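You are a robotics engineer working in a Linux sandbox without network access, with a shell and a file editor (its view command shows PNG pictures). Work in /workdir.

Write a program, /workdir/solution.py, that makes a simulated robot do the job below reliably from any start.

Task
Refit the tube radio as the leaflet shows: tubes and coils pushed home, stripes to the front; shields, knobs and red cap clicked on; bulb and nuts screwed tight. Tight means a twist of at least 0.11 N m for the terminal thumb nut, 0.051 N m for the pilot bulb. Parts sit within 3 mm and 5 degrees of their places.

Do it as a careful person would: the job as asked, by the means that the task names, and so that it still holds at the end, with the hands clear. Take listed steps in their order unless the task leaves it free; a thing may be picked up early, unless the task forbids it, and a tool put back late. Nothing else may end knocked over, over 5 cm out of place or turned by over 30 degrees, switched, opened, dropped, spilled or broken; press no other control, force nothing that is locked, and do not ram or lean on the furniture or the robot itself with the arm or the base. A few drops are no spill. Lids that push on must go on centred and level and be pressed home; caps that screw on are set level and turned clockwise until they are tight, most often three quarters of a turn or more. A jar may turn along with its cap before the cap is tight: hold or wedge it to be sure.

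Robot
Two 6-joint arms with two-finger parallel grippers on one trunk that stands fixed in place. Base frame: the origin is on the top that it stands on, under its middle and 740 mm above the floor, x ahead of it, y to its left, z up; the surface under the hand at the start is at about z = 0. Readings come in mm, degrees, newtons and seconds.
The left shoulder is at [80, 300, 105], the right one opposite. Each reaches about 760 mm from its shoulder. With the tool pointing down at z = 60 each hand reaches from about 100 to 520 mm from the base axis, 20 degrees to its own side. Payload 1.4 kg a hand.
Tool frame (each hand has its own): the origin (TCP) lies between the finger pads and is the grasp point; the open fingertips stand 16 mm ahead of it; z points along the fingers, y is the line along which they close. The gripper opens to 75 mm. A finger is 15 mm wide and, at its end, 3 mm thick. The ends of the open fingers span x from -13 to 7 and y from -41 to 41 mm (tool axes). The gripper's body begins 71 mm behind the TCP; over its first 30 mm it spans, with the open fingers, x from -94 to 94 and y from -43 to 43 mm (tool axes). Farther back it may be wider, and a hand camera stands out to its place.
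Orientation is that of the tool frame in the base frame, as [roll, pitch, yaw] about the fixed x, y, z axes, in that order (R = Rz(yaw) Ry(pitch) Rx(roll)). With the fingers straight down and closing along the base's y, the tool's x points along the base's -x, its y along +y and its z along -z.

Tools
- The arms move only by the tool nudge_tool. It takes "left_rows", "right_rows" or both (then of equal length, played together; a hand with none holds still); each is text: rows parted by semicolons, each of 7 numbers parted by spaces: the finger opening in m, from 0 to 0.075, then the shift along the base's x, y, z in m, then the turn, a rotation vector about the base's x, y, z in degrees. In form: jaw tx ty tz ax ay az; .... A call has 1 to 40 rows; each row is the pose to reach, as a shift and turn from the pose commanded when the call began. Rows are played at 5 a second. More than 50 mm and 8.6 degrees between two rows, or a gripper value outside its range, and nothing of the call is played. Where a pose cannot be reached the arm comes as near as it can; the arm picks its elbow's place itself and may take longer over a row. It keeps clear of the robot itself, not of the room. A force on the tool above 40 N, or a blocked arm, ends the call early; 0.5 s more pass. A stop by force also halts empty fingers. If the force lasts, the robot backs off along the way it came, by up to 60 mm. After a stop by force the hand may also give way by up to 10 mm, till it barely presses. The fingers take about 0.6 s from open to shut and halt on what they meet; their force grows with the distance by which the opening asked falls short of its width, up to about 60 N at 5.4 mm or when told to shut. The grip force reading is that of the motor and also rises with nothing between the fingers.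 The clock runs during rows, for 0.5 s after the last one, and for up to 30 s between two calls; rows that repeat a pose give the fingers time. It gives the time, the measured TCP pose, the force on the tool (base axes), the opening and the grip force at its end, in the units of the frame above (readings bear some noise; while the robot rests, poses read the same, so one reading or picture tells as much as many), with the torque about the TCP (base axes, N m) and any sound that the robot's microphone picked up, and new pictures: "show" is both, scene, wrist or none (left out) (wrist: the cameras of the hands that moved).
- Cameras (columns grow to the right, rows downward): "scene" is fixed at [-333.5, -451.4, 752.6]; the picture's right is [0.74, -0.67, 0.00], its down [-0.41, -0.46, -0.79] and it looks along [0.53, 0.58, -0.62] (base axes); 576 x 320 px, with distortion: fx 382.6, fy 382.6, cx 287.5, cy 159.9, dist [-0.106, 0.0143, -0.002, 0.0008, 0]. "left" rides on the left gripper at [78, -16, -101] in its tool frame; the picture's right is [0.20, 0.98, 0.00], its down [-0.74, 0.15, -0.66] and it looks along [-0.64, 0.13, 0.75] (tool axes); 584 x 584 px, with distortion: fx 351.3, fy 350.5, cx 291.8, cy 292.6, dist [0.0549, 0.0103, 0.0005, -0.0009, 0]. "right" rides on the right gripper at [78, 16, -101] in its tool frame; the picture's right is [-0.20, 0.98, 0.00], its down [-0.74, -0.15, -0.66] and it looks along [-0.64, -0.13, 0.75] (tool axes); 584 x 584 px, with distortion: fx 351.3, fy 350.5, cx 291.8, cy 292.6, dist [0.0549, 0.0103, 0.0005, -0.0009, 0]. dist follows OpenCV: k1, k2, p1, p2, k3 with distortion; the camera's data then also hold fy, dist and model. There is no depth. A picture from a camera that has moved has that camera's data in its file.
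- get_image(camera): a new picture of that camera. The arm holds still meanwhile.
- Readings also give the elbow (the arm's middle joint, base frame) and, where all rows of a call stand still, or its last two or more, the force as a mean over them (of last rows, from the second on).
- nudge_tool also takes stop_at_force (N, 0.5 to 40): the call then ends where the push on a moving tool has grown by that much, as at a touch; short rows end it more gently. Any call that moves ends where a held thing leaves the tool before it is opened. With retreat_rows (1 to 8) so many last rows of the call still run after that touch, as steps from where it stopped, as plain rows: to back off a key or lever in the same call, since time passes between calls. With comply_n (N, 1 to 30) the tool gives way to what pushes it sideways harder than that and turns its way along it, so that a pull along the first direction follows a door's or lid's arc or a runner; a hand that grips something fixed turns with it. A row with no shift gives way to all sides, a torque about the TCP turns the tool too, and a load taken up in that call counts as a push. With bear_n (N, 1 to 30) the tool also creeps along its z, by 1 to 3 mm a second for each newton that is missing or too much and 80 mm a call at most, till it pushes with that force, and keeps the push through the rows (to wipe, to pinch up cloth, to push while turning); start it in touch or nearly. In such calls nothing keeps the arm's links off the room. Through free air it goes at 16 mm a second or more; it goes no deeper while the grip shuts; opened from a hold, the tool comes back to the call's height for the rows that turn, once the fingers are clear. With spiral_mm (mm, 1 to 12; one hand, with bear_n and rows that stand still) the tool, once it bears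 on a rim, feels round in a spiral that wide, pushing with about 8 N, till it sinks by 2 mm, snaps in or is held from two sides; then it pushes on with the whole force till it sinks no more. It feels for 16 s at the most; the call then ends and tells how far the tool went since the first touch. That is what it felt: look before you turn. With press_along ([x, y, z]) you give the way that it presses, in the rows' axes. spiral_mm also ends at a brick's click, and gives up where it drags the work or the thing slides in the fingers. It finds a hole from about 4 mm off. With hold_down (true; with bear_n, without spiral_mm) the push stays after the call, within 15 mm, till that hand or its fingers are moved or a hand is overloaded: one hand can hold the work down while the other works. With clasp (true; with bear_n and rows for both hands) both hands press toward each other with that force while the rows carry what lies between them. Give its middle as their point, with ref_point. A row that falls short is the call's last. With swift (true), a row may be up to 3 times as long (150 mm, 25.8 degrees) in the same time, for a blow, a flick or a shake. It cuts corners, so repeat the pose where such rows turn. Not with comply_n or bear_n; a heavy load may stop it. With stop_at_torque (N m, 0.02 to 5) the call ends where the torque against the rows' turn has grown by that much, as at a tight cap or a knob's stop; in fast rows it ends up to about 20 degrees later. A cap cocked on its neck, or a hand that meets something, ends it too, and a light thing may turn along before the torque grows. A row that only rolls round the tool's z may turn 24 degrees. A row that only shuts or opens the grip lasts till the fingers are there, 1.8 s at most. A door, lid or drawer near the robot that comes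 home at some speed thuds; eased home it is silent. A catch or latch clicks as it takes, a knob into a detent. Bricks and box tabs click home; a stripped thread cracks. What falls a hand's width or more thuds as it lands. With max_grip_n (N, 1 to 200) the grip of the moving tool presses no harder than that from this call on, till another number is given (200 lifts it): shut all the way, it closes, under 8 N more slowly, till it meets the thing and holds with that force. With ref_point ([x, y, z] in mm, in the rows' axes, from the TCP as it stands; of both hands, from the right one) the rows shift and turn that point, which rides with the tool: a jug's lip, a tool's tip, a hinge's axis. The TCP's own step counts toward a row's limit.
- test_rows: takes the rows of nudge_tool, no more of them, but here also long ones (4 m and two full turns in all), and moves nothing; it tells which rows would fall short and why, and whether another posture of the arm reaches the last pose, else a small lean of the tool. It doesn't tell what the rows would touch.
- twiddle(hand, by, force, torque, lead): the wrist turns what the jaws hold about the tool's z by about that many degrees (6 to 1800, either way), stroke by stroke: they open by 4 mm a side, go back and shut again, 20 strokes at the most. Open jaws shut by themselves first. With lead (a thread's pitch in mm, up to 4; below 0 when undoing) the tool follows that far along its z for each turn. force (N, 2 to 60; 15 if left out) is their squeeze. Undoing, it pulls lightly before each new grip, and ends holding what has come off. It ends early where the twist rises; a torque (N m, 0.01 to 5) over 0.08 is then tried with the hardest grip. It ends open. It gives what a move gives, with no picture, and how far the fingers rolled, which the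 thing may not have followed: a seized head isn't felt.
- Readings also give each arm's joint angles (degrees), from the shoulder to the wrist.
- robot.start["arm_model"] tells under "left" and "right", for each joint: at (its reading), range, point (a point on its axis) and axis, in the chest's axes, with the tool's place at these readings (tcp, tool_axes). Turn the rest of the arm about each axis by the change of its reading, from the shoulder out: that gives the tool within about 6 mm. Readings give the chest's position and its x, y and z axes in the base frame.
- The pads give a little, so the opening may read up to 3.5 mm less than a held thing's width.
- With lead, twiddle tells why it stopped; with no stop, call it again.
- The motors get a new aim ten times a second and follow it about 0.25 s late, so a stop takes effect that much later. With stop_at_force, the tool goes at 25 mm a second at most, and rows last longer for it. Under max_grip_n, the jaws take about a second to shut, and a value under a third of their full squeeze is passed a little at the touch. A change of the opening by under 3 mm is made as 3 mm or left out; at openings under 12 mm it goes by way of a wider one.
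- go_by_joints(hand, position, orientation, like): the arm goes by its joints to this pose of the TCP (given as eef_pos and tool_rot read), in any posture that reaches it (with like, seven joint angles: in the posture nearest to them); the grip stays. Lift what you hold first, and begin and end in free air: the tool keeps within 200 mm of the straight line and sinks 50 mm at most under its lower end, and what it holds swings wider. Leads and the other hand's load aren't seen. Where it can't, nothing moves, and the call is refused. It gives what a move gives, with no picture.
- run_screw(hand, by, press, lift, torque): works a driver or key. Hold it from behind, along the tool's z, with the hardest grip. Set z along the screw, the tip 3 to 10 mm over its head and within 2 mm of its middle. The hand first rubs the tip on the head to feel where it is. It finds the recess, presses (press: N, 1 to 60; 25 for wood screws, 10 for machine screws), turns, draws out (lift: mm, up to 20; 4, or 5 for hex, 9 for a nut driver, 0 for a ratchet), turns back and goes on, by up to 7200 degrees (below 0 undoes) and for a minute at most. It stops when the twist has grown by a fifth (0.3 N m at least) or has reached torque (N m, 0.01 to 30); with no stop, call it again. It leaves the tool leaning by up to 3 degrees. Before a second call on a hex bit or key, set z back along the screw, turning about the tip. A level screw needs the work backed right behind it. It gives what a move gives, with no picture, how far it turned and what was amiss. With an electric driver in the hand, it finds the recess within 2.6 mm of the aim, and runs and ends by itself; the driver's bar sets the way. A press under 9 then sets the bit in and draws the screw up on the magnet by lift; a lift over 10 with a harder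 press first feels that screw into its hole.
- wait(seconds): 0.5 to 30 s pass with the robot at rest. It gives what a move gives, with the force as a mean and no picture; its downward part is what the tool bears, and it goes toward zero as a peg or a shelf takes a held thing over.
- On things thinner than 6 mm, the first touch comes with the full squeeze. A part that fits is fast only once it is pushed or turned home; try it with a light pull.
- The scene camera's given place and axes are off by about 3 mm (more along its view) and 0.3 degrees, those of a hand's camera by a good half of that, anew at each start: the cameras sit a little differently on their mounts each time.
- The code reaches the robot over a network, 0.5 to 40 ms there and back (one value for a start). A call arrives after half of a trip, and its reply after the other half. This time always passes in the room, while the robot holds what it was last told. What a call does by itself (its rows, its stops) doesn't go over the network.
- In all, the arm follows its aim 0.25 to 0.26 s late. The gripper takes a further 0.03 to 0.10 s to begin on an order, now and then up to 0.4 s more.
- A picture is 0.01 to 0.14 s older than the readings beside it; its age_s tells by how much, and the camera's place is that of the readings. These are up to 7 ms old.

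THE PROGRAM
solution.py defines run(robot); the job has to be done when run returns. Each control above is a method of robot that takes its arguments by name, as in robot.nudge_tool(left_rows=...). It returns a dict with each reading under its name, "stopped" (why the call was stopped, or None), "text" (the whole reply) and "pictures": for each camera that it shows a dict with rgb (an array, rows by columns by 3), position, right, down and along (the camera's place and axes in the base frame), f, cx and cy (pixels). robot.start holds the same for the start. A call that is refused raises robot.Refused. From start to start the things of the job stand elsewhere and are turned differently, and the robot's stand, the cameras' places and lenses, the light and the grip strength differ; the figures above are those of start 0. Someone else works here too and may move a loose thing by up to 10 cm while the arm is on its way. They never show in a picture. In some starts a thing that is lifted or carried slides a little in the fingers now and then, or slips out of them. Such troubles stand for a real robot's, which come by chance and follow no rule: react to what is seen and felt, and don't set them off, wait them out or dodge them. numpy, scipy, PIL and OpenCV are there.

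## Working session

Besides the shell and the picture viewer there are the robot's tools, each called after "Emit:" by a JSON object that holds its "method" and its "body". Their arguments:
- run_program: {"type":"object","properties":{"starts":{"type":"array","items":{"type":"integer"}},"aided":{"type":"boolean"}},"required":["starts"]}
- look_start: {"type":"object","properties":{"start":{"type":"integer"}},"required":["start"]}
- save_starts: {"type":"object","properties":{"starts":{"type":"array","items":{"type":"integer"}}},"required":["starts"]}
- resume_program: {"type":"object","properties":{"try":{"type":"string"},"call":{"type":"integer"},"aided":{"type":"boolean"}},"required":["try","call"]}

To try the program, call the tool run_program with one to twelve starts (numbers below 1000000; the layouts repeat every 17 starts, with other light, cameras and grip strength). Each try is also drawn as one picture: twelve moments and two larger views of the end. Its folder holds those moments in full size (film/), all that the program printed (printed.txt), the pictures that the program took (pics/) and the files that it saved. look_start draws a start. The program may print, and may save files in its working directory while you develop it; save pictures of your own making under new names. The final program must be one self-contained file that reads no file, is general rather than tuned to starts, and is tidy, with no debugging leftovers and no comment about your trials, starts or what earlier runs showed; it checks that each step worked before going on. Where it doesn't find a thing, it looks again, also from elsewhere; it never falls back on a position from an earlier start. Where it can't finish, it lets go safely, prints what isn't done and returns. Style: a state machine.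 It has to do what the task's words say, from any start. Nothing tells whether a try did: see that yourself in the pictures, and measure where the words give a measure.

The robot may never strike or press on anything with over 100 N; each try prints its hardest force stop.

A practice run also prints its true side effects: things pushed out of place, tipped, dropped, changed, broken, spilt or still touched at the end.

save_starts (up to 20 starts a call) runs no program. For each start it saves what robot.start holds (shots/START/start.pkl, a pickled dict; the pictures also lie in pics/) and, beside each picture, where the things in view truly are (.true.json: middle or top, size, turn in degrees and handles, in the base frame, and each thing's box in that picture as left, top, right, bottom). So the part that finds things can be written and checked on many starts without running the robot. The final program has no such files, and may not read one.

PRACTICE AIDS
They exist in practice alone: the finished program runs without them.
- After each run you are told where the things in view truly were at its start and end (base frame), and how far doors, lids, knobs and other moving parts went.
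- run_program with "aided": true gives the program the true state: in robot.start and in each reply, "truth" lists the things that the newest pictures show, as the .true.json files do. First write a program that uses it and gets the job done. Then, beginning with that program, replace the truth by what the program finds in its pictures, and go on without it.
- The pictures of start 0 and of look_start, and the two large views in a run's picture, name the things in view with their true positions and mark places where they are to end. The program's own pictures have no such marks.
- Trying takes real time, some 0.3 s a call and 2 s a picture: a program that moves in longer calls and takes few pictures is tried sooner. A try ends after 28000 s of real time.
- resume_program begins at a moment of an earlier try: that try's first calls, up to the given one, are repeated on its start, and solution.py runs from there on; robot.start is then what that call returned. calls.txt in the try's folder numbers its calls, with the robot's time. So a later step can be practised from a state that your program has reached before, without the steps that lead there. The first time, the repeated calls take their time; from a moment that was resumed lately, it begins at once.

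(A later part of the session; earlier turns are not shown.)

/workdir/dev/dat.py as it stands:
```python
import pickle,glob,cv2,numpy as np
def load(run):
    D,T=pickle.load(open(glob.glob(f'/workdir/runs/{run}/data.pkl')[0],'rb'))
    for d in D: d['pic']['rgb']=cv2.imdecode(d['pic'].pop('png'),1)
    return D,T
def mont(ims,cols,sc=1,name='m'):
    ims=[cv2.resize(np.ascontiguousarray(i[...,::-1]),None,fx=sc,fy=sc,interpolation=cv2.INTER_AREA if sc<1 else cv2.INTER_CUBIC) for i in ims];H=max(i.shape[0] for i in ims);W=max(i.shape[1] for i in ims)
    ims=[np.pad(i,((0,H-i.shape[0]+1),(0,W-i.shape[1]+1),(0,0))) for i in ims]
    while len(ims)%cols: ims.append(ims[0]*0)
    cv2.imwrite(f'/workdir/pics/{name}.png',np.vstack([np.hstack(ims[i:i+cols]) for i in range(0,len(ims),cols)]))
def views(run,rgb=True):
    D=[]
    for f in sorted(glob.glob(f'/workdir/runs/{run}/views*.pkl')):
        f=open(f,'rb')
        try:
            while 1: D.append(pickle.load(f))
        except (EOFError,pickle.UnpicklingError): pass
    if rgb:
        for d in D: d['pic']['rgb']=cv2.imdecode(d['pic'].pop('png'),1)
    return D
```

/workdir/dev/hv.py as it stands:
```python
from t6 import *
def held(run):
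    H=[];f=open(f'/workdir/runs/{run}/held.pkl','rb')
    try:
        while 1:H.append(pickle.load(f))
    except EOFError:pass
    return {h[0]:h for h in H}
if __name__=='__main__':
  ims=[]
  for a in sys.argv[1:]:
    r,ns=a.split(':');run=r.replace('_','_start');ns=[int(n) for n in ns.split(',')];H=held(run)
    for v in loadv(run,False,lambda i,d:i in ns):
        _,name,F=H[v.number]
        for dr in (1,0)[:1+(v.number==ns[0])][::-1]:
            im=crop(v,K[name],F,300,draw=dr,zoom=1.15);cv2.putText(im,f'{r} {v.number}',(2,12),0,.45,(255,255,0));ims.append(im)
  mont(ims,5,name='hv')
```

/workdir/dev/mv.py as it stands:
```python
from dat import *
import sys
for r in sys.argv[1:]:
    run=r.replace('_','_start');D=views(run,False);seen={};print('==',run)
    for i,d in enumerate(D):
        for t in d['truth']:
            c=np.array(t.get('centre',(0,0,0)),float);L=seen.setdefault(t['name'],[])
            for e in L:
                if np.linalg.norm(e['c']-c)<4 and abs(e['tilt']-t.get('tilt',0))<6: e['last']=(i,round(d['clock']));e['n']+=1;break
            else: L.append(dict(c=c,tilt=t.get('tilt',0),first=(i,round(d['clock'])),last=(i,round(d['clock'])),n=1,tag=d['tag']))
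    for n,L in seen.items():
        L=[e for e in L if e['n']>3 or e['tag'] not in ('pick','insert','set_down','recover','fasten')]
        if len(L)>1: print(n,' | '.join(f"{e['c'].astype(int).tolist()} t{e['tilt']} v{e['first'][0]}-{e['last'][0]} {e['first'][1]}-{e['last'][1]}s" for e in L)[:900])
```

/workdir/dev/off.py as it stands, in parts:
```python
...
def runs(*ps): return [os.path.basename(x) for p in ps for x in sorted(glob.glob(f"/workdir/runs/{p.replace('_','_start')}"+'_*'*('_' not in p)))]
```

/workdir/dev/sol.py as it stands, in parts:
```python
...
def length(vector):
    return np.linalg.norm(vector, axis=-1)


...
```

Emit:
{"method": "run_program", "body": {"starts": [123,119,122,124,128,130,132,131,134,140], "aided": true}}

```text
start 123: the program ran to its end; ended at 2118 s after 2443 calls; force stops 0; side effects: none; picture: runs/036_start123/film.png
truly, at the start (base frame, mm): terminal thumb nut middle [31.0, 127.0, 7.0], turned 20.0 degrees; terminal thumb nut middle [476.0, 214.0, 7.0], turned -30.0 degrees; pilot bulb middle [227.0, -436.0, 8.0], turned -150.0 degrees; red bulb cap middle [421.0, -600.0, 14.0], turned -2.0 degrees; small knob middle [296.0, -460.0, 10.0], turned 44.0 degrees; large knob middle [476.0, -171.0, 10.0], turned 106.0 degrees; small knob middle [479.0, -533.0, 10.0], turned -151.0 degrees; red coil middle [378.0, -370.0, 41.0], turned -90.0 degrees; yellow coil middle [377.0, -430.0, 41.0], turned -90.0 degrees; blue coil middle [378.0, -310.0, 41.0], turned -90.0 degrees; slim tube middle [319.0, 341.0, 50.0], turned -120.0 degrees; slim tube middle [284.0, 281.0, 50.0], turned -120.0 degrees; tube shield middle [481.0, -282.0, 20.0], turned 96.0 degrees; tube shield middle [189.0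, -363.0, 20.0], turned 41.0 degrees; power tube middle [397.0, 336.0, 62.0], turned -120.0 degrees; power tube middle [326.0, 215.0, 62.0], turned -120.0 degrees
truly, at the end (base frame, mm): terminal thumb nut middle [257.0, 62.0, 63.0], turned 128.0 degrees; terminal thumb nut middle [257.0, 112.0, 63.0], turned -50.0 degrees; red bulb cap middle [257.0, -188.0, 70.0], turned 50.0 degrees; small knob middle [257.0, 2.0, 63.0], turned 24.0 degrees; large knob middle [257.0, -64.0, 63.0], turned 166.0 degrees; small knob middle [257.0, -128.0, 63.0], turned 170.0 degrees; red coil middle [323.0, 100.0, 71.0], turned -90.0 degrees; yellow coil middle [323.0, -40.0, 71.0], turned -90.0 degrees; blue coil middle [323.0, -180.0, 71.0], turned -91.0 degrees; tube shield middle [323.0, -110.0, 91.0], turned 170.0 degrees; tube shield middle [323.0, 30.0, 91.0], turned 178.0 degrees; power tube middle [392.0, 90.0, 92.0], turned -90.0 degrees; power tube middle [392.0, 15.0, 92.0], turned -90.0 degrees; rectifier tube middle [392.0, -65.0, 94.0], turned -90.0 degrees; coil holder middle [377.0, -395.0, 10.0], turned -90.0 degrees; tube holder middle [332.0, 294.0, 10.0], turned -120.0 degrees
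The radio is refitted.

start 119: the program ran to its end; ended at 2189 s after 2564 calls; force stops 0; side effects: none; picture: runs/036_start119/film.png
truly, at the start (base frame, mm): terminal thumb nut middle [93.0, 448.0, 7.0], turned -171.0 degrees; terminal thumb nut middle [416.0, 471.0, 7.0], turned -54.0 degrees; pilot bulb middle [412.0, -244.0, 8.0], turned -96.0 degrees; red bulb cap middle [462.0, -179.0, 14.0], turned -116.0 degrees; large knob middle [98.0, 82.0, 10.0], turned 169.0 degrees; small knob middle [261.0, -80.0, 10.0], turned 44.0 degrees; red coil middle [360.0, -46.0, 41.0], turned -102.0 degrees; yellow coil middle [347.0, -105.0, 41.0], turned -102.0 degrees; blue coil middle [373.0, 12.0, 41.0], turned -102.0 degrees; slim tube middle [327.0, 654.0, 50.0], turned -65.0 degrees; slim tube middle [357.0, 591.0, 50.0], turned -65.0 degrees; tube shield middle [472.0, -14.0, 20.0], turned 95.0 degrees; tube shield middle [159.0, -67.0, 20.0], turned -108.0 degrees; power tube middle [376.0, 716.0, 62.0], turned -65.0 degrees; power tube middle [435.0, 589.0, 62.0], turned -65.0 degrees; rectifier tube middle [405.0, 653.0, 63.0], turned -65.0 degrees
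truly, at the end (base frame, mm): terminal thumb nut middle [257.0, 412.0, 63.0], turned 120.0 degrees; terminal thumb nut middle [257.0, 362.0, 63.0], turned 34.0 degrees; red bulb cap middle [257.0, 112.0, 70.0], turned -108.0 degrees; small knob middle [257.0, 172.0, 63.0], turned 176.0 degrees; large knob middle [257.0, 236.0, 63.0], turned -131.0 degrees; small knob middle [257.0, 302.0, 63.0], turned -176.0 degrees; red coil middle [323.0, 400.0, 71.0], turned -91.0 degrees; yellow coil middle [323.0, 260.0, 71.0], turned -90.0 degrees; blue coil middle [323.0, 120.0, 71.0], turned -90.0 degrees; tube shield middle [323.0, 330.0, 91.0], turned 111.0 degrees; tube shield middle [323.0, 190.0, 91.0], turned -69.0 degrees; power tube middle [392.0, 390.0, 92.0], turned -90.0 degrees; power tube middle [392.0, 315.0, 92.0], turned -90.0 degrees; rectifier tube middle [392.0, 235.0, 94.0], turned -90.0 degrees; tube holder middle [374.0, 638.0, 10.0], turned -65.0 degrees; radio chassis middle [325.0, 260.0, 53.0], turned -90.0 degrees
PICK: the thumb nut does not show under the hand.
The thumb nut is not where it was.
The radio is refitted.

start 122: the program ran to its end; ended at 2212 s after 2562 calls; force stops 0; side effects: none; picture: runs/036_start122/film.png
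truly, at the start (base frame, mm): terminal thumb nut middle [386.0, 469.0, 7.0], turned -74.0 degrees; terminal thumb nut middle [223.0, 423.0, 7.0], turned -162.0 degrees; red bulb cap middle [125.0, -34.0, 14.0], turned 8.0 degrees; large knob middle [268.0, -431.0, 10.0], turned -162.0 degrees; small knob middle [272.0, -275.0, 10.0], turned 0.0 degrees; red coil middle [380.0, -327.0, 41.0], turned -93.0 degrees; yellow coil middle [376.0, -387.0, 41.0], turned -93.0 degrees; blue coil middle [383.0, -267.0, 41.0], turned -93.0 degrees; slim tube middle [390.0, 306.0, 50.0], turned -88.0 degrees; slim tube middle [393.0, 236.0, 50.0], turned -88.0 degrees; tube shield middle [529.0, -436.0, 20.0], turned -133.0 degrees; tube shield middle [162.0, -195.0, 20.0], turned 95.0 degrees; power tube middle [459.0, 344.0, 62.0], turned -88.0 degrees; power tube middle [465.0, 204.0, 62.0], turned -88.0 degrees; rectifier tube middle [462.0, 274.0, 63.0], turned -88.0 degrees; tube holder middle [427.0, 273.0, 10.0], turned -88.0 degrees
truly, at the end (base frame, mm): red bulb cap middle [257.0, -188.0, 70.0], turned 126.0 degrees; small knob middle [257.0, -128.0, 63.0], turned 49.0 degrees; large knob middle [257.0, -64.0, 63.0], turned -162.0 degrees; red coil middle [323.0, 100.0, 71.0], turned -89.0 degrees; yellow coil middle [323.0, -40.0, 71.0], turned -90.0 degrees; blue coil middle [323.0, -180.0, 71.0], turned -90.0 degrees; tube shield middle [323.0, -110.0, 91.0], turned 166.0 degrees; tube shield middle [323.0, 30.0, 91.0], turned 165.0 degrees; power tube middle [391.0, 90.0, 92.0], turned -90.0 degrees; power tube middle [392.0, 15.0, 92.0], turned -90.0 degrees; rectifier tube middle [392.0, -65.0, 94.0], turned -90.0 degrees; coil holder middle [378.0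, -352.0, 10.0], turned -93.0 degrees; tube holder middle [427.0, 273.0, 10.0], turned -88.0 degrees
The radio is refitted.

start 124: the program ran to its end; ended at 2316 s after 2771 calls; force stops 1, the hardest at 46 N; side effects: none; picture: runs/036_start124/film.png
truly, at the start (base frame, mm): terminal thumb nut middle [469.0, 424.0, 7.0], turned -109.0 degrees; terminal thumb nut middle [460.0, 318.0, 7.0], turned 124.0 degrees; pilot bulb middle [326.0, -44.0, 8.0], turned 114.0 degrees; red bulb cap middle [155.0, -35.0, 14.0], turned -33.0 degrees; small knob middle [420.0, -255.0, 10.0], turned -84.0 degrees; large knob middle [114.0, -108.0, 10.0], turned 9.0 degrees; red coil middle [436.0, -40.0, 41.0], turned -75.0 degrees; yellow coil middle [451.0, -98.0, 41.0], turned -75.0 degrees; blue coil middle [421.0, 18.0, 41.0], turned -75.0 degrees; tube shield middle [485.0, 185.0, 20.0], turned -85.0 degrees; tube shield middle [284.0, -130.0, 20.0], turned 83.0 degrees; power tube middle [341.0, 667.0, 62.0], turned -58.0 degrees; power tube middle [414.0, 548.0, 62.0], turned -58.0 degrees; radio chassis middle [325.0, 260.0, 53.0], turned -90.0 degrees; leaflet middle [619.0, 280.0, 133.0], turned -90.0 degrees; speaker middle [630.0, -300.0, 80.0], turned -102.0 degrees
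truly, at the end (base frame, mm): terminal thumb nut middle [257.0, 412.0, 63.0], turned -19.0 degrees; terminal thumb nut middle [257.0, 362.0, 63.0], turned 102.0 degrees; red bulb cap middle [257.0, 112.0, 70.0], turned 166.0 degrees; small knob middle [257.0, 302.0, 63.0], turned -94.0 degrees; large knob middle [257.0, 236.0, 63.0], turned 169.0 degrees; small knob middle [257.0, 172.0, 63.0], turned -121.0 degrees; red coil middle [323.0, 400.0, 71.0], turned -91.0 degrees; yellow coil middle [323.0, 260.0, 71.0], turned -91.0 degrees; blue coil middle [323.0, 120.0, 71.0], turned -90.0 degrees; tube shield middle [323.0, 330.0, 91.0], turned -170.0 degrees; tube shield middle [323.0, 190.0, 91.0], turned -87.0 degrees; power tube middle [392.0, 390.0, 92.0], turned -90.0 degrees; power tube middle [392.0, 315.0, 92.0], turned -90.0 degrees; rectifier tube middle [391.0, 235.0, 93.0], turned -90.0 degrees; tube holder middle [348.0, 589.0, 10.0], turned -58.0 degrees; radio chassis middle [325.0, 260.0, 53.0], turned -90.0 degrees
Looking from elsewhere, as there is no free way for the arm.
FASTEN: stopped in row 4 (left hand): the force on the tool passed its limit at 46 N (the readings are from after the stop); the commanded pose is now the measured one.
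The radio is refitted.

start 128: the program ran to its end; ended at 2203 s after 2493 calls; force stops 0; side effects: none; picture: runs/036_start128/film.png
truly, at the start (base frame, mm): terminal thumb nut middle [478.0, 251.0, 7.0], turned -2.0 degrees; terminal thumb nut middle [97.0, 452.0, 7.0], turned 172.0 degrees; red bulb cap middle [112.0, -82.0, 14.0], turned -133.0 degrees; large knob middle [267.0, -135.0, 10.0], turned 57.0 degrees; red coil middle [404.0, -55.0, 41.0], turned -89.0 degrees; yellow coil middle [405.0, -115.0, 41.0], turned -89.0 degrees; blue coil middle [404.0, 5.0, 41.0], turned -89.0 degrees; slim tube middle [241.0, 634.0, 50.0], turned -81.0 degrees; slim tube middle [252.0, 565.0, 50.0], turned -81.0 degrees; tube shield middle [143.0, 35.0, 20.0], turned -28.0 degrees; tube shield middle [379.0, -269.0, 20.0], turned 30.0 degrees; power tube middle [305.0, 679.0, 62.0], turned -81.0 degrees; power tube middle [327.0, 541.0, 62.0], turned -81.0 degrees; rectifier tube middle [316.0, 610.0, 63.0], turned -81.0 degrees; radio chassis middle [325.0, 260.0, 53.0], turned -90.0 degrees; leaflet middle [610.0, 336.0, 133.0], turned -88.0 degrees
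truly, at the end (base frame, mm): terminal thumb nut middle [257.0, 412.0, 63.0], turned -133.0 degrees; terminal thumb nut middle [257.0, 362.0, 63.0], turned 134.0 degrees; red bulb cap middle [257.0, 112.0, 70.0], turned -90.0 degrees; small knob middle [257.0, 302.0, 63.0], turned 42.0 degrees; large knob middle [257.0, 236.0, 63.0], turned 167.0 degrees; small knob middle [257.0, 172.0, 63.0], turned 35.0 degrees; red coil middle [323.0, 400.0, 71.0], turned -89.0 degrees; yellow coil middle [323.0, 260.0, 71.0], turned -90.0 degrees; blue coil middle [323.0, 120.0, 71.0], turned -90.0 degrees; tube shield middle [323.0, 190.0, 91.0], turned 150.0 degrees; tube shield middle [323.0, 330.0, 91.0], turned 59.0 degrees; power tube middle [391.0, 390.0, 92.0], turned -90.0 degrees; power tube middle [391.0, 315.0, 92.0], turned -90.0 degrees; rectifier tube middle [392.0, 235.0, 93.0], turned -90.0 degrees; tube holder middle [281.0, 605.0, 10.0], turned -81.0 degrees; radio chassis middle [325.0, 260.0, 53.0], turned -90.0 degrees
Looking from elsewhere, as there is no free way for the arm.
Looking from elsewhere, as there is no free way for the arm.
The radio is refitted.

start 130: the program ran to its end; ended at 2224 s after 2620 calls; force stops 0; side effects: none; picture: runs/036_start130/film.png
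truly, at the start (base frame, mm): terminal thumb nut middle [133.0, -47.0, 7.0], turned 123.0 degrees; terminal thumb nut middle [89.0, -154.0, 7.0], turned -24.0 degrees; pilot bulb middle [299.0, -654.0, 8.0], turned -120.0 degrees; red bulb cap middle [140.0, -606.0, 14.0], turned -83.0 degrees; small knob middle [148.0, -391.0, 10.0], turned 113.0 degrees; large knob middle [415.0, -769.0, 10.0], turned -86.0 degrees; small knob middle [160.0, -764.0, 10.0], turned 129.0 degrees; red coil middle [379.0, -532.0, 41.0], turned -86.0 degrees; yellow coil middle [383.0, -592.0, 41.0], turned -86.0 degrees; blue coil middle [375.0, -472.0, 41.0], turned -86.0 degrees; slim tube middle [374.0, 135.0, 50.0], turned -115.0 degrees; slim tube middle [344.0, 72.0, 50.0], turned -115.0 degrees; tube shield middle [484.0, -675.0, 20.0], turned -110.0 degrees; tube shield middle [157.0, -512.0, 20.0], turned -103.0 degrees; power tube middle [452.0, 137.0, 62.0], turned -115.0 degrees; power tube middle [393.0, 10.0, 62.0], turned -115.0 degrees
truly, at the end (base frame, mm): terminal thumb nut middle [257.0, -88.0, 63.0], turned 153.0 degrees; terminal thumb nut middle [257.0, -138.0, 63.0], turned -113.0 degrees; red bulb cap middle [257.0, -388.0, 70.0], turned -120.0 degrees; small knob middle [257.0, -198.0, 63.0], turned -167.0 degrees; large knob middle [257.0, -264.0, 63.0], turned -126.0 degrees; small knob middle [257.0, -328.0, 63.0], turned -42.0 degrees; red coil middle [323.0, -100.0, 71.0], turned -91.0 degrees; yellow coil middle [323.0, -240.0, 71.0], turned -91.0 degrees; blue coil middle [323.0, -380.0, 71.0], turned -90.0 degrees; tube shield middle [323.0, -310.0, 91.0], turned -120.0 degrees; tube shield middle [323.0, -170.0, 91.0], turned -149.0 degrees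; power tube middle [392.0, -110.0, 92.0], turned -90.0 degrees; power tube middle [391.0, -185.0, 92.0], turned -90.0 degrees; rectifier tube middle [391.0, -265.0, 93.0], turned -90.0 degrees; coil holder middle [384.0, -559.0, 10.0], turned -89.0 degrees; radio chassis middle [325.0, -240.0, 53.0], turned -90.0 degrees
PICK: the fingers missed the large knob.
The large knob is not where it was.
PLAN: no hand gets at the large knob.
The large knob is not where it was.
PICK: the fingers do not get round the large knob.
The radio is refitted.

start 132: the program ran to its end; ended at 2181 s after 2600 calls; force stops 0; side effects: none; picture: runs/036_start132/film.png
truly, at the start (base frame, mm): terminal thumb nut middle [137.0, 182.0, 7.0], turned 81.0 degrees; terminal thumb nut middle [435.0, 192.0, 7.0], turned 45.0 degrees; pilot bulb middle [333.0, -519.0, 8.0], turned 112.0 degrees; red bulb cap middle [317.0, -318.0, 14.0], turned -21.0 degrees; small knob middle [474.0, -537.0, 10.0], turned -86.0 degrees; large knob middle [510.0, -406.0, 10.0], turned -66.0 degrees; small knob middle [503.0, -338.0, 10.0], turned -10.0 degrees; red coil middle [415.0, -350.0, 41.0], turned -90.0 degrees; yellow coil middle [415.0, -410.0, 41.0], turned -90.0 degrees; blue coil middle [415.0, -290.0, 41.0], turned -90.0 degrees; slim tube middle [238.0, 303.0, 50.0], turned -94.0 degrees; slim tube middle [233.0, 233.0, 50.0], turned -94.0 degrees; tube shield middle [116.0, -123.0, 20.0], turned 104.0 degrees; tube shield middle [223.0, -294.0, 20.0], turned -30.0 degrees; power tube middle [311.0, 332.0, 62.0], turned -94.0 degrees; power tube middle [300.0, 193.0, 62.0], turned -94.0 degrees
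truly, at the end (base frame, mm): terminal thumb nut middle [257.0, 62.0, 63.0], turned 52.0 degrees; terminal thumb nut middle [257.0, 112.0, 63.0], turned -4.0 degrees; small knob middle [257.0, 2.0, 63.0], turned 84.0 degrees; red coil middle [323.0, 100.0, 71.0], turned -90.0 degrees; yellow coil middle [323.0, -40.0, 71.0], turned -91.0 degrees; slim tube middle [323.0, 30.0, 80.0], turned -90.0 degrees; tube shield middle [323.0, 30.0, 91.0], turned -173.0 degrees; tube shield middle [323.0, -110.0, 91.0], turned 168.0 degrees; power tube middle [391.0, 90.0, 92.0], turned -90.0 degrees; power tube middle [391.0, 15.0, 92.0], turned -90.0 degrees; rectifier tube middle [391.0, -65.0, 93.0], turned -90.0 degrees; tube holder middle [270.0, 265.0, 10.0], turned -94.0 degrees; coil holder middle [415.0, -375.0, 10.0], turned -90.0 degrees
The radio is refitted.

start 131: the program ran to its end; ended at 2324 s after 2618 calls; force stops 0; side effects: none; picture: runs/036_start131/film.png
truly, at the start (base frame, mm): terminal thumb nut middle [488.0, 247.0, 7.0], turned -123.0 degrees; terminal thumb nut middle [558.0, 480.0, 7.0], turned 75.0 degrees; pilot bulb middle [365.0, -319.0, 8.0], turned -27.0 degrees; small knob middle [324.0, -171.0, 10.0], turned 23.0 degrees; red coil middle [411.0, -132.0, 41.0], turned -88.0 degrees; yellow coil middle [412.0, -192.0, 41.0], turned -88.0 degrees; blue coil middle [409.0, -72.0, 41.0], turned -88.0 degrees; slim tube middle [189.0, 587.0, 50.0], turned -61.0 degrees; slim tube middle [223.0, 526.0, 50.0], turned -61.0 degrees; tube shield middle [504.0, -165.0, 20.0], turned 2.0 degrees; tube shield middle [532.0, -56.0, 20.0], turned -43.0 degrees; power tube middle [232.0, 652.0, 62.0], turned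 -61.0 degrees; power tube middle [301.0, 530.0, 62.0], turned -61.0 degrees; rectifier tube middle [267.0, 591.0, 63.0], turned -61.0 degrees; radio chassis middle [325.0, 210.0, 53.0], turned -90.0 degrees; coil holder middle [411.0, -157.0, 10.0], turned -88.0 degrees
truly, at the end (base frame, mm): terminal thumb nut middle [257.0, 362.0, 63.0], turned -180.0 degrees; terminal thumb nut middle [257.0, 312.0, 63.0], turned 16.0 degrees; red bulb cap middle [257.0, 62.0, 70.0], turned 46.0 degrees; small knob middle [257.0, 252.0, 63.0], turned -79.0 degrees; large knob middle [257.0, 186.0, 63.0], turned 83.0 degrees; small knob middle [257.0, 122.0, 63.0], turned 143.0 degrees; red coil middle [323.0, 350.0, 71.0], turned -90.0 degrees; yellow coil middle [323.0, 210.0, 71.0], turned -89.0 degrees; blue coil middle [323.0, 70.0, 71.0], turned -89.0 degrees; tube shield middle [323.0, 140.0, 91.0], turned -99.0 degrees; tube shield middle [323.0, 280.0, 91.0], turned -132.0 degrees; power tube middle [391.0, 340.0, 92.0], turned -90.0 degrees; power tube middle [391.0, 265.0, 92.0], turned -90.0 degrees; rectifier tube middle [392.0, 185.0, 93.0], turned -90.0 degrees; tube holder middle [236.0, 574.0, 10.0], turned -61.0 degrees; coil holder middle [411.0, -157.0, 10.0], turned -88.0 degrees
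The red cap is not where it was.
The radio is refitted.

start 134: the program ran to its end; ended at 2495 s after 3048 calls; force stops 0; side effects: none; picture: runs/036_start134/film.png
truly, at the start (base frame, mm): terminal thumb nut middle [529.0, 705.0, 7.0], turned -143.0 degrees; terminal thumb nut middle [244.0, 552.0, 7.0], turned 165.0 degrees; red bulb cap middle [623.0, -126.0, 14.0], turned -18.0 degrees; small knob middle [276.0, -55.0, 10.0], turned -170.0 degrees; large knob middle [268.0, -130.0, 10.0], turned -152.0 degrees; small knob middle [129.0, 45.0, 10.0], turned -42.0 degrees; red coil middle [415.0, -100.0, 41.0], turned -90.0 degrees; yellow coil middle [409.0, -297.0, 17.0], turned 83.0 degrees; blue coil middle [415.0, -40.0, 41.0], turned -90.0 degrees; slim tube middle [379.0, 567.0, 50.0], turned -87.0 degrees; slim tube middle [383.0, 497.0, 50.0], turned -87.0 degrees; tube shield middle [115.0, -71.0, 20.0], turned 129.0 degrees; tube shield middle [271.0, -244.0, 20.0], turned 67.0 degrees; power tube middle [448.0, 605.0, 62.0], turned -87.0 degrees; power tube middle [454.0, 465.0, 62.0], turned -87.0 degrees; rectifier tube middle [451.0, 535.0, 63.0], turned -87.0 degrees
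truly, at the end (base frame, mm): terminal thumb nut middle [257.0, 312.0, 63.0], turned -25.0 degrees; terminal thumb nut middle [257.0, 362.0, 63.0], turned 172.0 degrees; red bulb cap middle [257.0, 62.0, 70.0], turned -53.0 degrees; small knob middle [257.0, 122.0, 63.0], turned -170.0 degrees; large knob middle [257.0, 186.0, 63.0], turned -162.0 degrees; small knob middle [257.0, 252.0, 63.0], turned 57.0 degrees; red coil middle [323.0, 350.0, 71.0], turned -91.0 degrees; yellow coil middle [323.0, 210.0, 71.0], turned -89.0 degrees; blue coil middle [323.0, 70.0, 71.0], turned -89.0 degrees; tube shield middle [323.0, 280.0, 91.0], turned -20.0 degrees; tube shield middle [323.0, 140.0, 91.0], turned -162.0 degrees; power tube middle [392.0, 340.0, 92.0], turned -90.0 degrees; power tube middle [391.0, 265.0, 92.0], turned -90.0 degrees; rectifier tube middle [391.0, 185.0, 93.0], turned -90.0 degrees; tube holder middle [416.0, 534.0, 10.0], turned -87.0 degrees; coil holder middle [415.0, -125.0, 10.0], turned -90.0 degrees
Looking from elsewhere, as there is no free way for the arm.
Looking from elsewhere, as there is no free way for the arm.
INSERT: stopped in row 10 (left hand): the held thing left the tool; the commanded pose is now the measured one.
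The thumb nut is not where it was.
PICK: the thumb nut does not show under the hand.
PICK: the thumb nut does not show under the hand.
The radio is refitted.

start 140: the program ran to its end; ended at 2373 s after 2773 calls; force stops 0; side effects: none; picture: runs/036_start140/film.png
truly, at the start (base frame, mm): terminal thumb nut middle [31.0, 127.0, 7.0], turned 20.0 degrees; terminal thumb nut middle [476.0, 214.0, 7.0], turned -30.0 degrees; pilot bulb middle [227.0, -436.0, 8.0], turned -150.0 degrees; red bulb cap middle [421.0, -600.0, 14.0], turned -2.0 degrees; small knob middle [296.0, -460.0, 10.0], turned 44.0 degrees; large knob middle [476.0, -171.0, 10.0], turned 106.0 degrees; small knob middle [479.0, -533.0, 10.0], turned -151.0 degrees; red coil middle [378.0, -370.0, 41.0], turned -90.0 degrees; yellow coil middle [377.0, -430.0, 41.0], turned -90.0 degrees; blue coil middle [378.0, -310.0, 41.0], turned -90.0 degrees; slim tube middle [319.0, 341.0, 50.0], turned -120.0 degrees; slim tube middle [284.0, 281.0, 50.0], turned -120.0 degrees; tube shield middle [481.0, -282.0, 20.0], turned 96.0 degrees; tube shield middle [189.0, -363.0, 20.0], turned 41.0 degrees; power tube middle [397.0, 336.0, 62.0], turned -120.0 degrees; power tube middle [326.0, 215.0, 62.0], turned -120.0 degrees
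truly, at the end (base frame, mm): terminal thumb nut middle [257.0, 62.0, 63.0], turned 83.0 degrees; terminal thumb nut middle [257.0, 112.0, 63.0], turned -53.0 degrees; red bulb cap middle [257.0, -188.0, 70.0], turned -149.0 degrees; small knob middle [257.0, 2.0, 63.0], turned 24.0 degrees; large knob middle [257.0, -64.0, 63.0], turned 166.0 degrees; small knob middle [257.0, -128.0, 63.0], turned 171.0 degrees; red coil middle [323.0, 100.0, 71.0], turned -90.0 degrees; yellow coil middle [323.0, -40.0, 71.0], turned -89.0 degrees; blue coil middle [323.0, -180.0, 71.0], turned -91.0 degrees; tube shield middle [323.0, -110.0, 91.0], turned 5.0 degrees; tube shield middle [323.0, 30.0, 91.0], turned -177.0 degrees; power tube middle [391.0, 90.0, 92.0], turned -90.0 degrees; power tube middle [392.0, 15.0, 92.0], turned -90.0 degrees; rectifier tube middle [391.0, -66.0, 94.0], turned -90.0 degrees; coil holder middle [377.0, -395.0, 10.0], turned -90.0 degrees; tube holder middle [332.0, 294.0, 10.0], turned -120.0 degrees
INSERT: stopped in row 5 (right hand): the held thing left the tool; the commanded pose is now the measured one.
The tube shield is not where it was.
The radio is refitted.
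```

```bash
cd /workdir/runs; sed -n '/^DONE 4/,/^DONE 7/p' 036_start130/log.txt | grep -v "push\|plate\|look \[" | cut -c1-190 | grep -v "^ [A-Z]" | head -60; cd ../dev; python mv.py 036_130 2>&1 | head -12 | cut -c1-200
```

```text
DONE 4 red cap 1076 True T[0. 0. 0.5] y-120/-90 t0/0
  stock +smakno74 -smakno60 missing []
  insp 122 0.60 (0.74, '[-0.1 -0. 0.]', 'T[-0.1 -0.7 -0.1] y113/-90 t0/0')
MOVE small knob 1083 cost 2.8 right pitch 0 [145.1 -386.3 10.1] -> [254. -194. 53.] True wider 0 cpu 0.1
  refit 123 [0.7 0. 0.1 0. 0. 0.] 0.70 False T[-0.8 -0.7 -0.2] y113/-90 t0/0
  refit 124 [-0.1 -0.7 0. 0. 0. 0.] 0.61 False T[-0.7 -0. -0.2] y113/-90 t0/0
  close [-0.6 -0. 1.2 0. 0.3 0.] 23.8 trim [-1. -0. -0.6]
  meas 125 [-1.4 -0.2 -0.2 0.1 -1.7 0.] 0.77/41 T[-0.6 0.5 0.5] y113/-90 t0/1 
  meas 126 [1. 0.3 -0.1 -0.2 1.4 -0.] 0.89/49 T[-0.1 0.1 0.3] y-167/-10 t1/1 
  meas 127 [-0. 0. 0. 0. -0. 0.] 0.88/48 T[-0.8 -0.4 0.4] y-167/-10 t1/0 
  line [-0.1 -0.3 -0.7] trim [-0.1 -0.9 -1.3] 1123
  heard snap
  gauge 128 0.7 T[0. 0. -0.] y-167/-90 t0/0
DONE 5 small knob 1137 True T[0. 0. -0.] y-167/-90 t0/0
  stock +smakno75 -smakno53 missing []
  insp 130 0.53 (0.75, '[1.7 0.4 0.]', 'T[-1.5 -0.8 -0.1] y129/-90 t0/0')
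MOVE small knob 1147 cost 0.8 right pitch 18 [158.5 -759.2 10.1] -> [254. -324. 53.] True wider 0 cpu 0.1
  refit 131 [-1.8 -2.3 -0.1 0. 0. 0.] 0.61 False T[0.4 1.5 0.] y129/-90 t0/0
  refit 132 [-0.5 -0.8 0. 0. 0. 0.] 0.36 False T[0.8 2.3 -0.] y129/-90 t0/0
  close [-0.6 -0. 0.5 0. 0.2 0.1] 24.1 trim [-2.5 0.1 -1.7]
  meas 133 [-0.2 -0.5 -0.2 0.2 0.4 0.] 0.65/44 T[1.4 2.5 -0.2] y129/-90 t1/1 
  meas 134 [1.2 0.2 0.3 0. -0.2 -0.] 0.64/45 T[-1.1 -2.1 2.5] y-41/100 t0/0 
  meas 135 [1.5 0.3 -2.5 -0.2 -0.4 0.] 0.83/58 T[-0.3 -0.4 0.2] y-42/100 t0/0 SLIP
  line [0.1 -0. 0.1] trim [-0.1 -0.5 -0.7] 1187
  heard snap
  gauge 136 0.2 T[0. 0. -0.] y-42/-90 t0/0
DONE 6 small knob 1200 True T[0. 0. -0.] y-42/-90 t0/0
  stock +larkno30![351. -428. 18.] -larkno34![354. -428. 18.] missing []
  insp 138 0.34 (0.3, '[-3.4 0.2 0.]', 'T[61. -337.2 -8.4] y-86/-179 t0/96')
MOVE large knob 1207 cost 59.4 right pitch -90 [351. -427.8 18.4] -> [249.4 -616.6 19.5] False wider -7 cpu 1.3
  refit 139 [-0.6 -2.8 0.1 0. -0. 0.1] 0.19 False T[61.6 -334.3 -8.5] y-86/-178 t0/96
  refit 140 [-1. -0.4 -0.1 -0. 0. -0.2] 0.15 False T[62.6 -334. -8.5] y-86/-179 t0/96
TROUBLE pick large knob Trouble('the fingers missed the large knob')
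  stock -larkno30![349. -431. 18.] missing ['large knob']
  insp 142 0.30 None
  stock +redcoi71 -redcoi64 missing ['large knob']
  stock +redcoi71 +larkno31![377. -427. 18.] -redcoi71 missing []
  stock +larkno31![370. -426. 18.] -larkno31![377. -427. 18.] missing []
  insp 147 0.31 (0.31, '[-6.8 1. 0.]', 'T[41.7 -338.7 -8.4] y-86/-179 t0/96')
TROUBLE plan large knob Trouble('no hand gets at the large knob')
  stock -larkno31![370. -426. 18.] missing ['large knob']
  insp 149 0.31 None
  stock missing ['large knob']
  stock +tubshi41 -tubshi41 missing ['large knob']
  stock missing ['large knob']
  stock +yelcoi73 +redcoi72 -redcoi71 -yelcoi69 missing ['large knob']
  stock missing ['large knob']
  stock missing ['large knob']
  stock +tubshi58 -tubshi41 missing ['large knob']
  stock +yelcoi74 +larkno59 -yelcoi73 missing []
  stock +larkno79 -larkno59 missing []
  insp 160 0.59 (0.79, '[1.7 0.6 0.]', 'T[-2.7 -0.8 -0.1] y-86/-90 t0/0')
MOVE large knob 1352 cost 3.7 right pitch 42 [414.7 -764.2 10.1] -> [254. -260. 53.] True wider 0 cpu 0.1
  refit 161 [0.4 -2.4 0.7 0. 0. 0.] 0.73 False T[-3.2 1.6 -0.8] y-86/-90 t0/0
TROUBLE pick large knob Trouble('the fingers do not get round the large knob')
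  stock +larkno82 -larkno79 missing []
  insp 163 0.79 (0.82, '[-0.9 2.4 0.]', 'T[-2.3 -0.8 -0.8] y-86/-90 t0/0')
MOVE large knob 1382 cost 5.2 right pitch 48 [414.3 -764.2 10.8] -> [254. -260. 53.] True wider 0 cpu 0.1
  refit 164 [-0.4 -0.3 0.3 0. 0. 0.] 0.76 False T[-1.8 -0.5 -1.] y-86/-90 t0/0
  refit 165 [0.1 -0.1 0.4 0. 0. 0.] 0.43 False T[-1.9 -0.4 -1.5] y-86/-90 t0/0
== 036_start130
terminal thumb nut [133, -47, 7] t0 v0-53 10-261s | [89, -154, 7] t0 v0-73 10-526s | [257, -88, 69] t0 v57-62 287-387s | [257, -88, 65] t0 v63-260 406-2220s | [257, -138, 69] t0 v78-83 583-681s | [257
pilot bulb [299, -654, 8] t90 v0-94 10-816s | [257, -388, 72] t0 v99-105 857-939s | [257, -388, 68] t0 v106-110 957-997s
red bulb cap [140, -606, 14] t90 v0-113 10-1016s | [257, -388, 71] t0 v117-236 1049-2005s
small knob [148, -391, 10] t0 v0-124 10-1105s | [160, -764, 10] t0 v0-132 10-1160s | [257, -198, 63] t0 v128-260 1137-2220s | [257, -328, 63] t0 v136-236 1200-2005s
large knob [415, -769, 10] t0 v0-165 10-1396s | [257, -264, 63] t0 v169-260 1439-2220s
red coil [379, -532, 41] t0 v0-140 10-1228s | [383, -533, 41] t0 v141-189 1238-1579s | [323, -100, 71] t0 v193-260 1612-2220s
yellow coil [383, -592, 41] t0 v0-181 10-1515s | [323, -240, 71] t0 v185-260 1555-2220s
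blue coil [375, -472, 41] t0 v0-140 10-1228s | [383, -474, 41] t0 v141-173 1238-1465s | [323, -380, 71] t0 v177-260 1497-2220s
slim tube [374, 135, 50] t0 v0-205 10-1726s | [344, 72, 50] t0 v0-197 10-1654s | [323, -310, 80] t0 v201-260 1691-2220s | [323, -170, 80] t1 v209-260 1770-2220s
tube shield [484, -675, 20] t90 v0-229 10-1942s | [157, -512, 20] t90 v0-214 10-1803s | [139, -625, 41] t0 v217-220 1836-1858s | [323, -170, 91] t0 v224-260 1902-2220s | [323, -310, 92] t0 v233-260 19
power tube [452, 137, 62] t0 v0-256 10-2164s | [393, 10, 62] t0 v0-248 10-2102s | [392, -185, 92] t1 v252-260 2140-2220s | [392, -110, 92] t1 v260-260 2220-2220s
```

```bash
cd /workdir/runs; grep -B6 -A48 -m1 "STOP" 036_start134/log.txt | grep -v "push\|plate\|look \[" | cut -c1-190 | grep -v "^ [A-Z]"; echo; grep -B6 -A3 "STOP" 036_start124/log.txt | cut -c1-300;  grep -h "STOP.*limit" 0[23]*/log.txt | sed 's/the force on the tool passed its limit at//;s/(the readings.*one//' | cut -c1-200
```

```text
  refit 60 [0.3 0.9 -0.1 0. 0. 0.] 0.74 False T[-1.7 -0.5 0.1] y-157/-100 t0/0
  refit 61 [0.1 -0.1 -0.2 0. 0. 0.] 0.67 False T[-1.8 -0.5 0.2] y-157/-100 t0/0
  close [-0.2 0. -0.6 -0. -0. 0.2] 19.8 trim [1.2 -1.6 -2.2]
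  meas 62 [-0.3 0.4 -0.2 -0. 0.7 -0.] 0.81/34 T[-2.2 -0.8 0.2] y-157/-100 t0/1 
  STOP left stopped in row 10 (left hand): the held thing left the tool; the commanded pose is now the measured one [21.5 0.1 14.9 -7.5 -8.7 -0.3] [0.9 0.7 0.3]
TROUBLE insert thumb nut Trouble('stopped in row 10 (left hand): the held thing left the tool; the commanded pose is now the measured one')
  stock -thunut84![125. 616. 34.] missing ['thumb nut']
  stock +thunut52![242. 399. 7.] missing []
  stock +thunut73 -thunut72 missing []
  insp 67 0.72 (0.73, '[0.9 -0.3 0.]', 'T[-1.2 0.2 0.] y165/-90 t0/0')
MOVE thumb nut 379 cost 0.1 left pitch 0 [218.2 549.8 7.] -> [230. 360. 56.] True wider 0 cpu 0.1
  refit 68 [-0.2 0.2 -0.1 0. 0. 0.] 0.64 False T[-1. 0. 0.1] y165/-90 t0/0
  refit 69 [1.4 -0.5 -0. 0. 0. 0.] 0.70 False T[-2.4 0.5 0.1] y165/-90 t0/0
  close [-1.6 -0. -0.1 0. -0. -0.2] 19.5 trim [-0.2 -0.9 -1.7]
  meas 70 [-0.8 0.2 -0.4 -0. 0.4 -0.] 0.77/29 T[-2. 0.2 1.3] y164/-90 t0/1 
  meas 71 [0. 0.1 0.1 -0. -0.1 -0.] 0.67/26 T[0.1 0.1 0.5] y171/-80 t1/0 
  meas 72 [0. -0.1 0. 0. 0.1 0.] 0.68/26 T[-0.5 0.5 -0.] y171/-80 t1/0 
  line [0.4 0.2 0.5] trim [0.2 0.2 -0.7] 408
   stroke 73 34 h 4.6 w 20.4 [-0.1, 0.1, 0.06]  T[-0.5 0.3 6.] y170/-80 t0/0
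   stroke 74 34 h 2.8 w 19.2 [0.07, -0.18, 0.07]  T[-0.5 0.3 6.] y-64/-80 t0/0
   stroke 75 34 h 1.5 w 19.2 [-0.14, 0.01, 0.05]  T[-0.5 0.3 5.] y58/-80 t0/0
   stroke 76 34 h 2.8 w 19.2 [0.11, -0.25, 0.07]  T[-0.5 0.3 4.] y-169/-80 t0/0
   stroke 77 34 h 1.2 w 19.2 [0.02, -0.01, -0.01]  T[-0.5 0.3 4.] y-37/-80 t0/0
   stroke 78 34 h -0.3 w 19.2 [-0.09, 0.18, 0.04]  T[-0.5 0.3 3.] y99/-80 t0/0
   stroke 79 34 h 0.3 w 19.2 [-0.08, -0.18, 0.06]  T[-0.5 0.3 2.] y-127/-80 t0/0
   stroke 80 34 h 0.3 w 19.2 [0.06, -0.09, 0.07]  T[-0.5 0.3 2.] y10/-80 t0/0
   stroke 81 34 h -1.1 w 19.2 [-0.08, -0.17, 0.05]  T[-0.5 0.3 1.] y143/-80 t0/0
   stroke 82 34 h -1.5 w 19.2 [-0.07, -0.01, -0.19] stopped in row 18  T[-0.5 0.3 1.] y-81/-80 t0/0
   stroke 83 34 h -1.8 w 20.4 [0.09, -0.01, -0.15] stopped in row 3 ( T[-0.5 0.3 -0.] y174/-80 t0/0
   stroke 84 59 h -1.9 w 20.4 [0.08, 0.0, -0.15] stopped in row 3 ( T[-0.5 0.3 -0.] y174/-80 t0/0
  gauge 85 -0.5 T[0. 0. 0.] y172/-90 t0/0
DONE 1 thumb nut 617 True T[0. 0. 0.] y172/-90 t0/0

   push 8 [2.1 0.3 4.5 0.3 -0.6] [2.9 -1.2 10.1] 
   push 12 [1.7 0.8 3.5 0.4 -0.6] [-3.9 2.5 9.4] 
   push 16 [1.5 0.9 3. 0.4 -0.6] [-0.7 0.1 14.4] 
   push 20 [1.3 0.9 2.2 0.4 -0.5] [-0.2 0. 17.3] 
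   push 24 [0.4 1.8 0.5 0.7 -0.2] [-1.1 0.4 22.8] 
   push 28 [-1.3 2.9 -4.2 1. 0.3] [-0.9 -0.5 25.] 
  STOP left stopped in row 4 (left hand): the force on the tool passed its limit at 46 N (the readings are from after the stop); the commanded pose is now the measured one [-34.6 7.2 12.6 -33.3 5.5 22.3] [-1.7 0.7 1.7]
  heard snap
TROUBLE fasten blue coil Trouble('stopped in row 4 (left hand): the force on the tool passed its limit at 46 N (the readings are from after the stop); the commanded pose is now the measured one')
 RECOVER  1516.9 real 1642 cpu 95
  STOP left stopped in row 4 (left hand):  40 N  [-37.3 11. 6.3 -30.8 -1.7 10.8] [0.6 -0.3 -0.3]
  STOP left stopped in row 5 (left hand):  40 N  [-61.7 34.3 -25.3 -34.6 19.8 41.2] [1.4 -1.3 0.9]
  STOP left stopped in row 5 (left hand):  40 N  [-47.4 15.7 0.6 -35.1 6.2 19.5] [0.9 0.1 -1.]
  STOP left stopped in row 6 (left hand):  40 N  [-53.9 31.1 -23.1 -37.9 24.7 40.5] [2.3 -3.1 2.6]
  STOP left stopped in row 5 (left hand):  40 N  [-49.5 16.6 -0.8 -26. 23. 66.5] [1.7 0. -0.4]
  STOP left stopped in row 4 (left hand):  46 N  [-34.6 7.2 12.6 -33.3 5.5 22.3] [-1.7 0.7 1.7]
```

```bash
cd /workdir/dev; cat > q3.py <<'E'
from off import *
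from hv import held
from collections import defaultdict
S=defaultdict(list);P=[]
for run in runs('026','028','033','036'):
    H=held(run);L=open(f'/workdir/runs/{run}/log.txt').read()
    for n,s,t in re.findall(r"insp (\d+) \S+ \(([\d.]+), '[^']*', '(?:T\[([^\]]*)\])?",L):
        k=H[int(n)][1]+' '+'LU'[int(abs(H[int(n)][2][2,2])>.7)];e=length(np.array(t.split(),float)) if t else -1
        (P.append((run[-3:],n,k,s,round(e))) if e>12 or e<0 and float(s)<.5 else S[k].append(float(s)))
for k,v in sorted(S.items()): print(k,len(v),sorted(v)[:7],np.median(v))
print(P)
E
python q3.py; cd ../runs; grep -B4 -A1 "does not show under" 036_start134/log.txt | grep -v "^ [A-Z]" | cut -c1-170; sed -n '/^DONE 1 /,/^DONE 2/p' 036_start134/log.txt | grep "refit\|MOVE" | tail -3
```

```text
blue coil L 11 [0.35, 0.46, 0.48, 0.51, 0.54, 0.54, 0.54] 0.54
blue coil U 37 [0.56, 0.61, 0.62, 0.63, 0.63, 0.64, 0.64] 0.67
large knob U 41 [0.56, 0.68, 0.7, 0.72, 0.72, 0.74, 0.74] 0.79
pilot bulb L 57 [0.65, 0.69, 0.7, 0.71, 0.73, 0.73, 0.73] 0.79
power tube U 68 [0.29, 0.41, 0.42, 0.43, 0.43, 0.44, 0.45] 0.54
rectifier tube L 2 [0.48, 0.53] 0.505
rectifier tube U 31 [0.4, 0.41, 0.44, 0.46, 0.46, 0.47, 0.47] 0.51
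red cap L 51 [0.45, 0.54, 0.54, 0.55, 0.56, 0.56, 0.57] 0.66
red cap U 6 [0.55, 0.58, 0.59, 0.6, 0.62, 0.64] 0.595
red coil U 39 [0.63, 0.63, 0.64, 0.64, 0.64, 0.64, 0.64] 0.67
slim tube U 71 [0.55, 0.57, 0.57, 0.57, 0.57, 0.57, 0.58] 0.63
small knob U 78 [0.59, 0.6, 0.61, 0.62, 0.65, 0.66, 0.66] 0.725
thumb nut L 3 [0.53, 0.54, 0.64] 0.54
thumb nut U 101 [0.4, 0.49, 0.5, 0.55, 0.56, 0.61, 0.63] 0.75
tube shield L 82 [0.33, 0.36, 0.36, 0.37, 0.38, 0.38, 0.38] 0.44
tube shield U 32 [0.29, 0.29, 0.31, 0.32, 0.32, 0.32, 0.33] 0.5
yellow coil L 11 [0.47, 0.51, 0.54, 0.57, 0.59, 0.6, 0.62] 0.6
yellow coil U 39 [0.41, 0.62, 0.64, 0.65, 0.65, 0.67, 0.67] 0.69
[('t55', '233', 'tube shield L', '0.47', -1), ('t55', '248', 'rectifier tube U', '0.47', -1), ('t66', '246', 'rectifier tube U', '0.48', -1), ('t69', '184', 'yellow coil L', '0.5', 15), ('t69', '395', 'rectifier tube L', '0.28', 59), ('t82', '194', 'blue coil L', '0.41', 16), ('t82', '199', 'blue coil L', '0.33', 16), ('t93', '219', 'rectifier tube U', '0.46', -1), ('t95', '203', 'tube shield U', '0.27', -1), ('119', '71', 'thumb nut U', '0.32', 95), ('130', '138', 'large knob L', '0.3', 343), ('130', '147', 'large knob L', '0.31', 341)]
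MOVE thumb nut 626 cost 8.3 left pitch 0 [241.7 398.5 7.] -> [230. 310. 56.] True wider 0 cpu 0.5
  refit 88 [0. 0. 0. 0. 0. 0.] 0.00 False T[-0.7 0.5 0.] y-97/-90 t0/0
TROUBLE pick thumb nut Trouble('the thumb nut does not show under the hand')
--
MOVE thumb nut 641 cost 12.5 left pitch 0 [241.8 398.9 7.] -> [230. 310. 56.] True wider 0 cpu 0.5
  refit 91 [0. 0. 0. 0. 0. 0.] 0.00 False T[-0.8 0.1 0.] y-97/-90 t0/0
TROUBLE pick thumb nut Trouble('the thumb nut does not show under the hand')
MOVE thumb nut 693 cost 0.1 left pitch 0 [138.6 621.3 7.] -> [230. 310. 56.] True wider 0 cpu 0.1
  refit 100 [-0.8 -0.3 -0.1 0. 0. 0.] 0.57 False T[0.2 0. 0.1] y-27/-90 t0/0
  refit 101 [2.3 -0.4 0. 0. 0. 0.] 0.68 False T[-2.1 0.4 0.1] y-27/-90 t0/0
```

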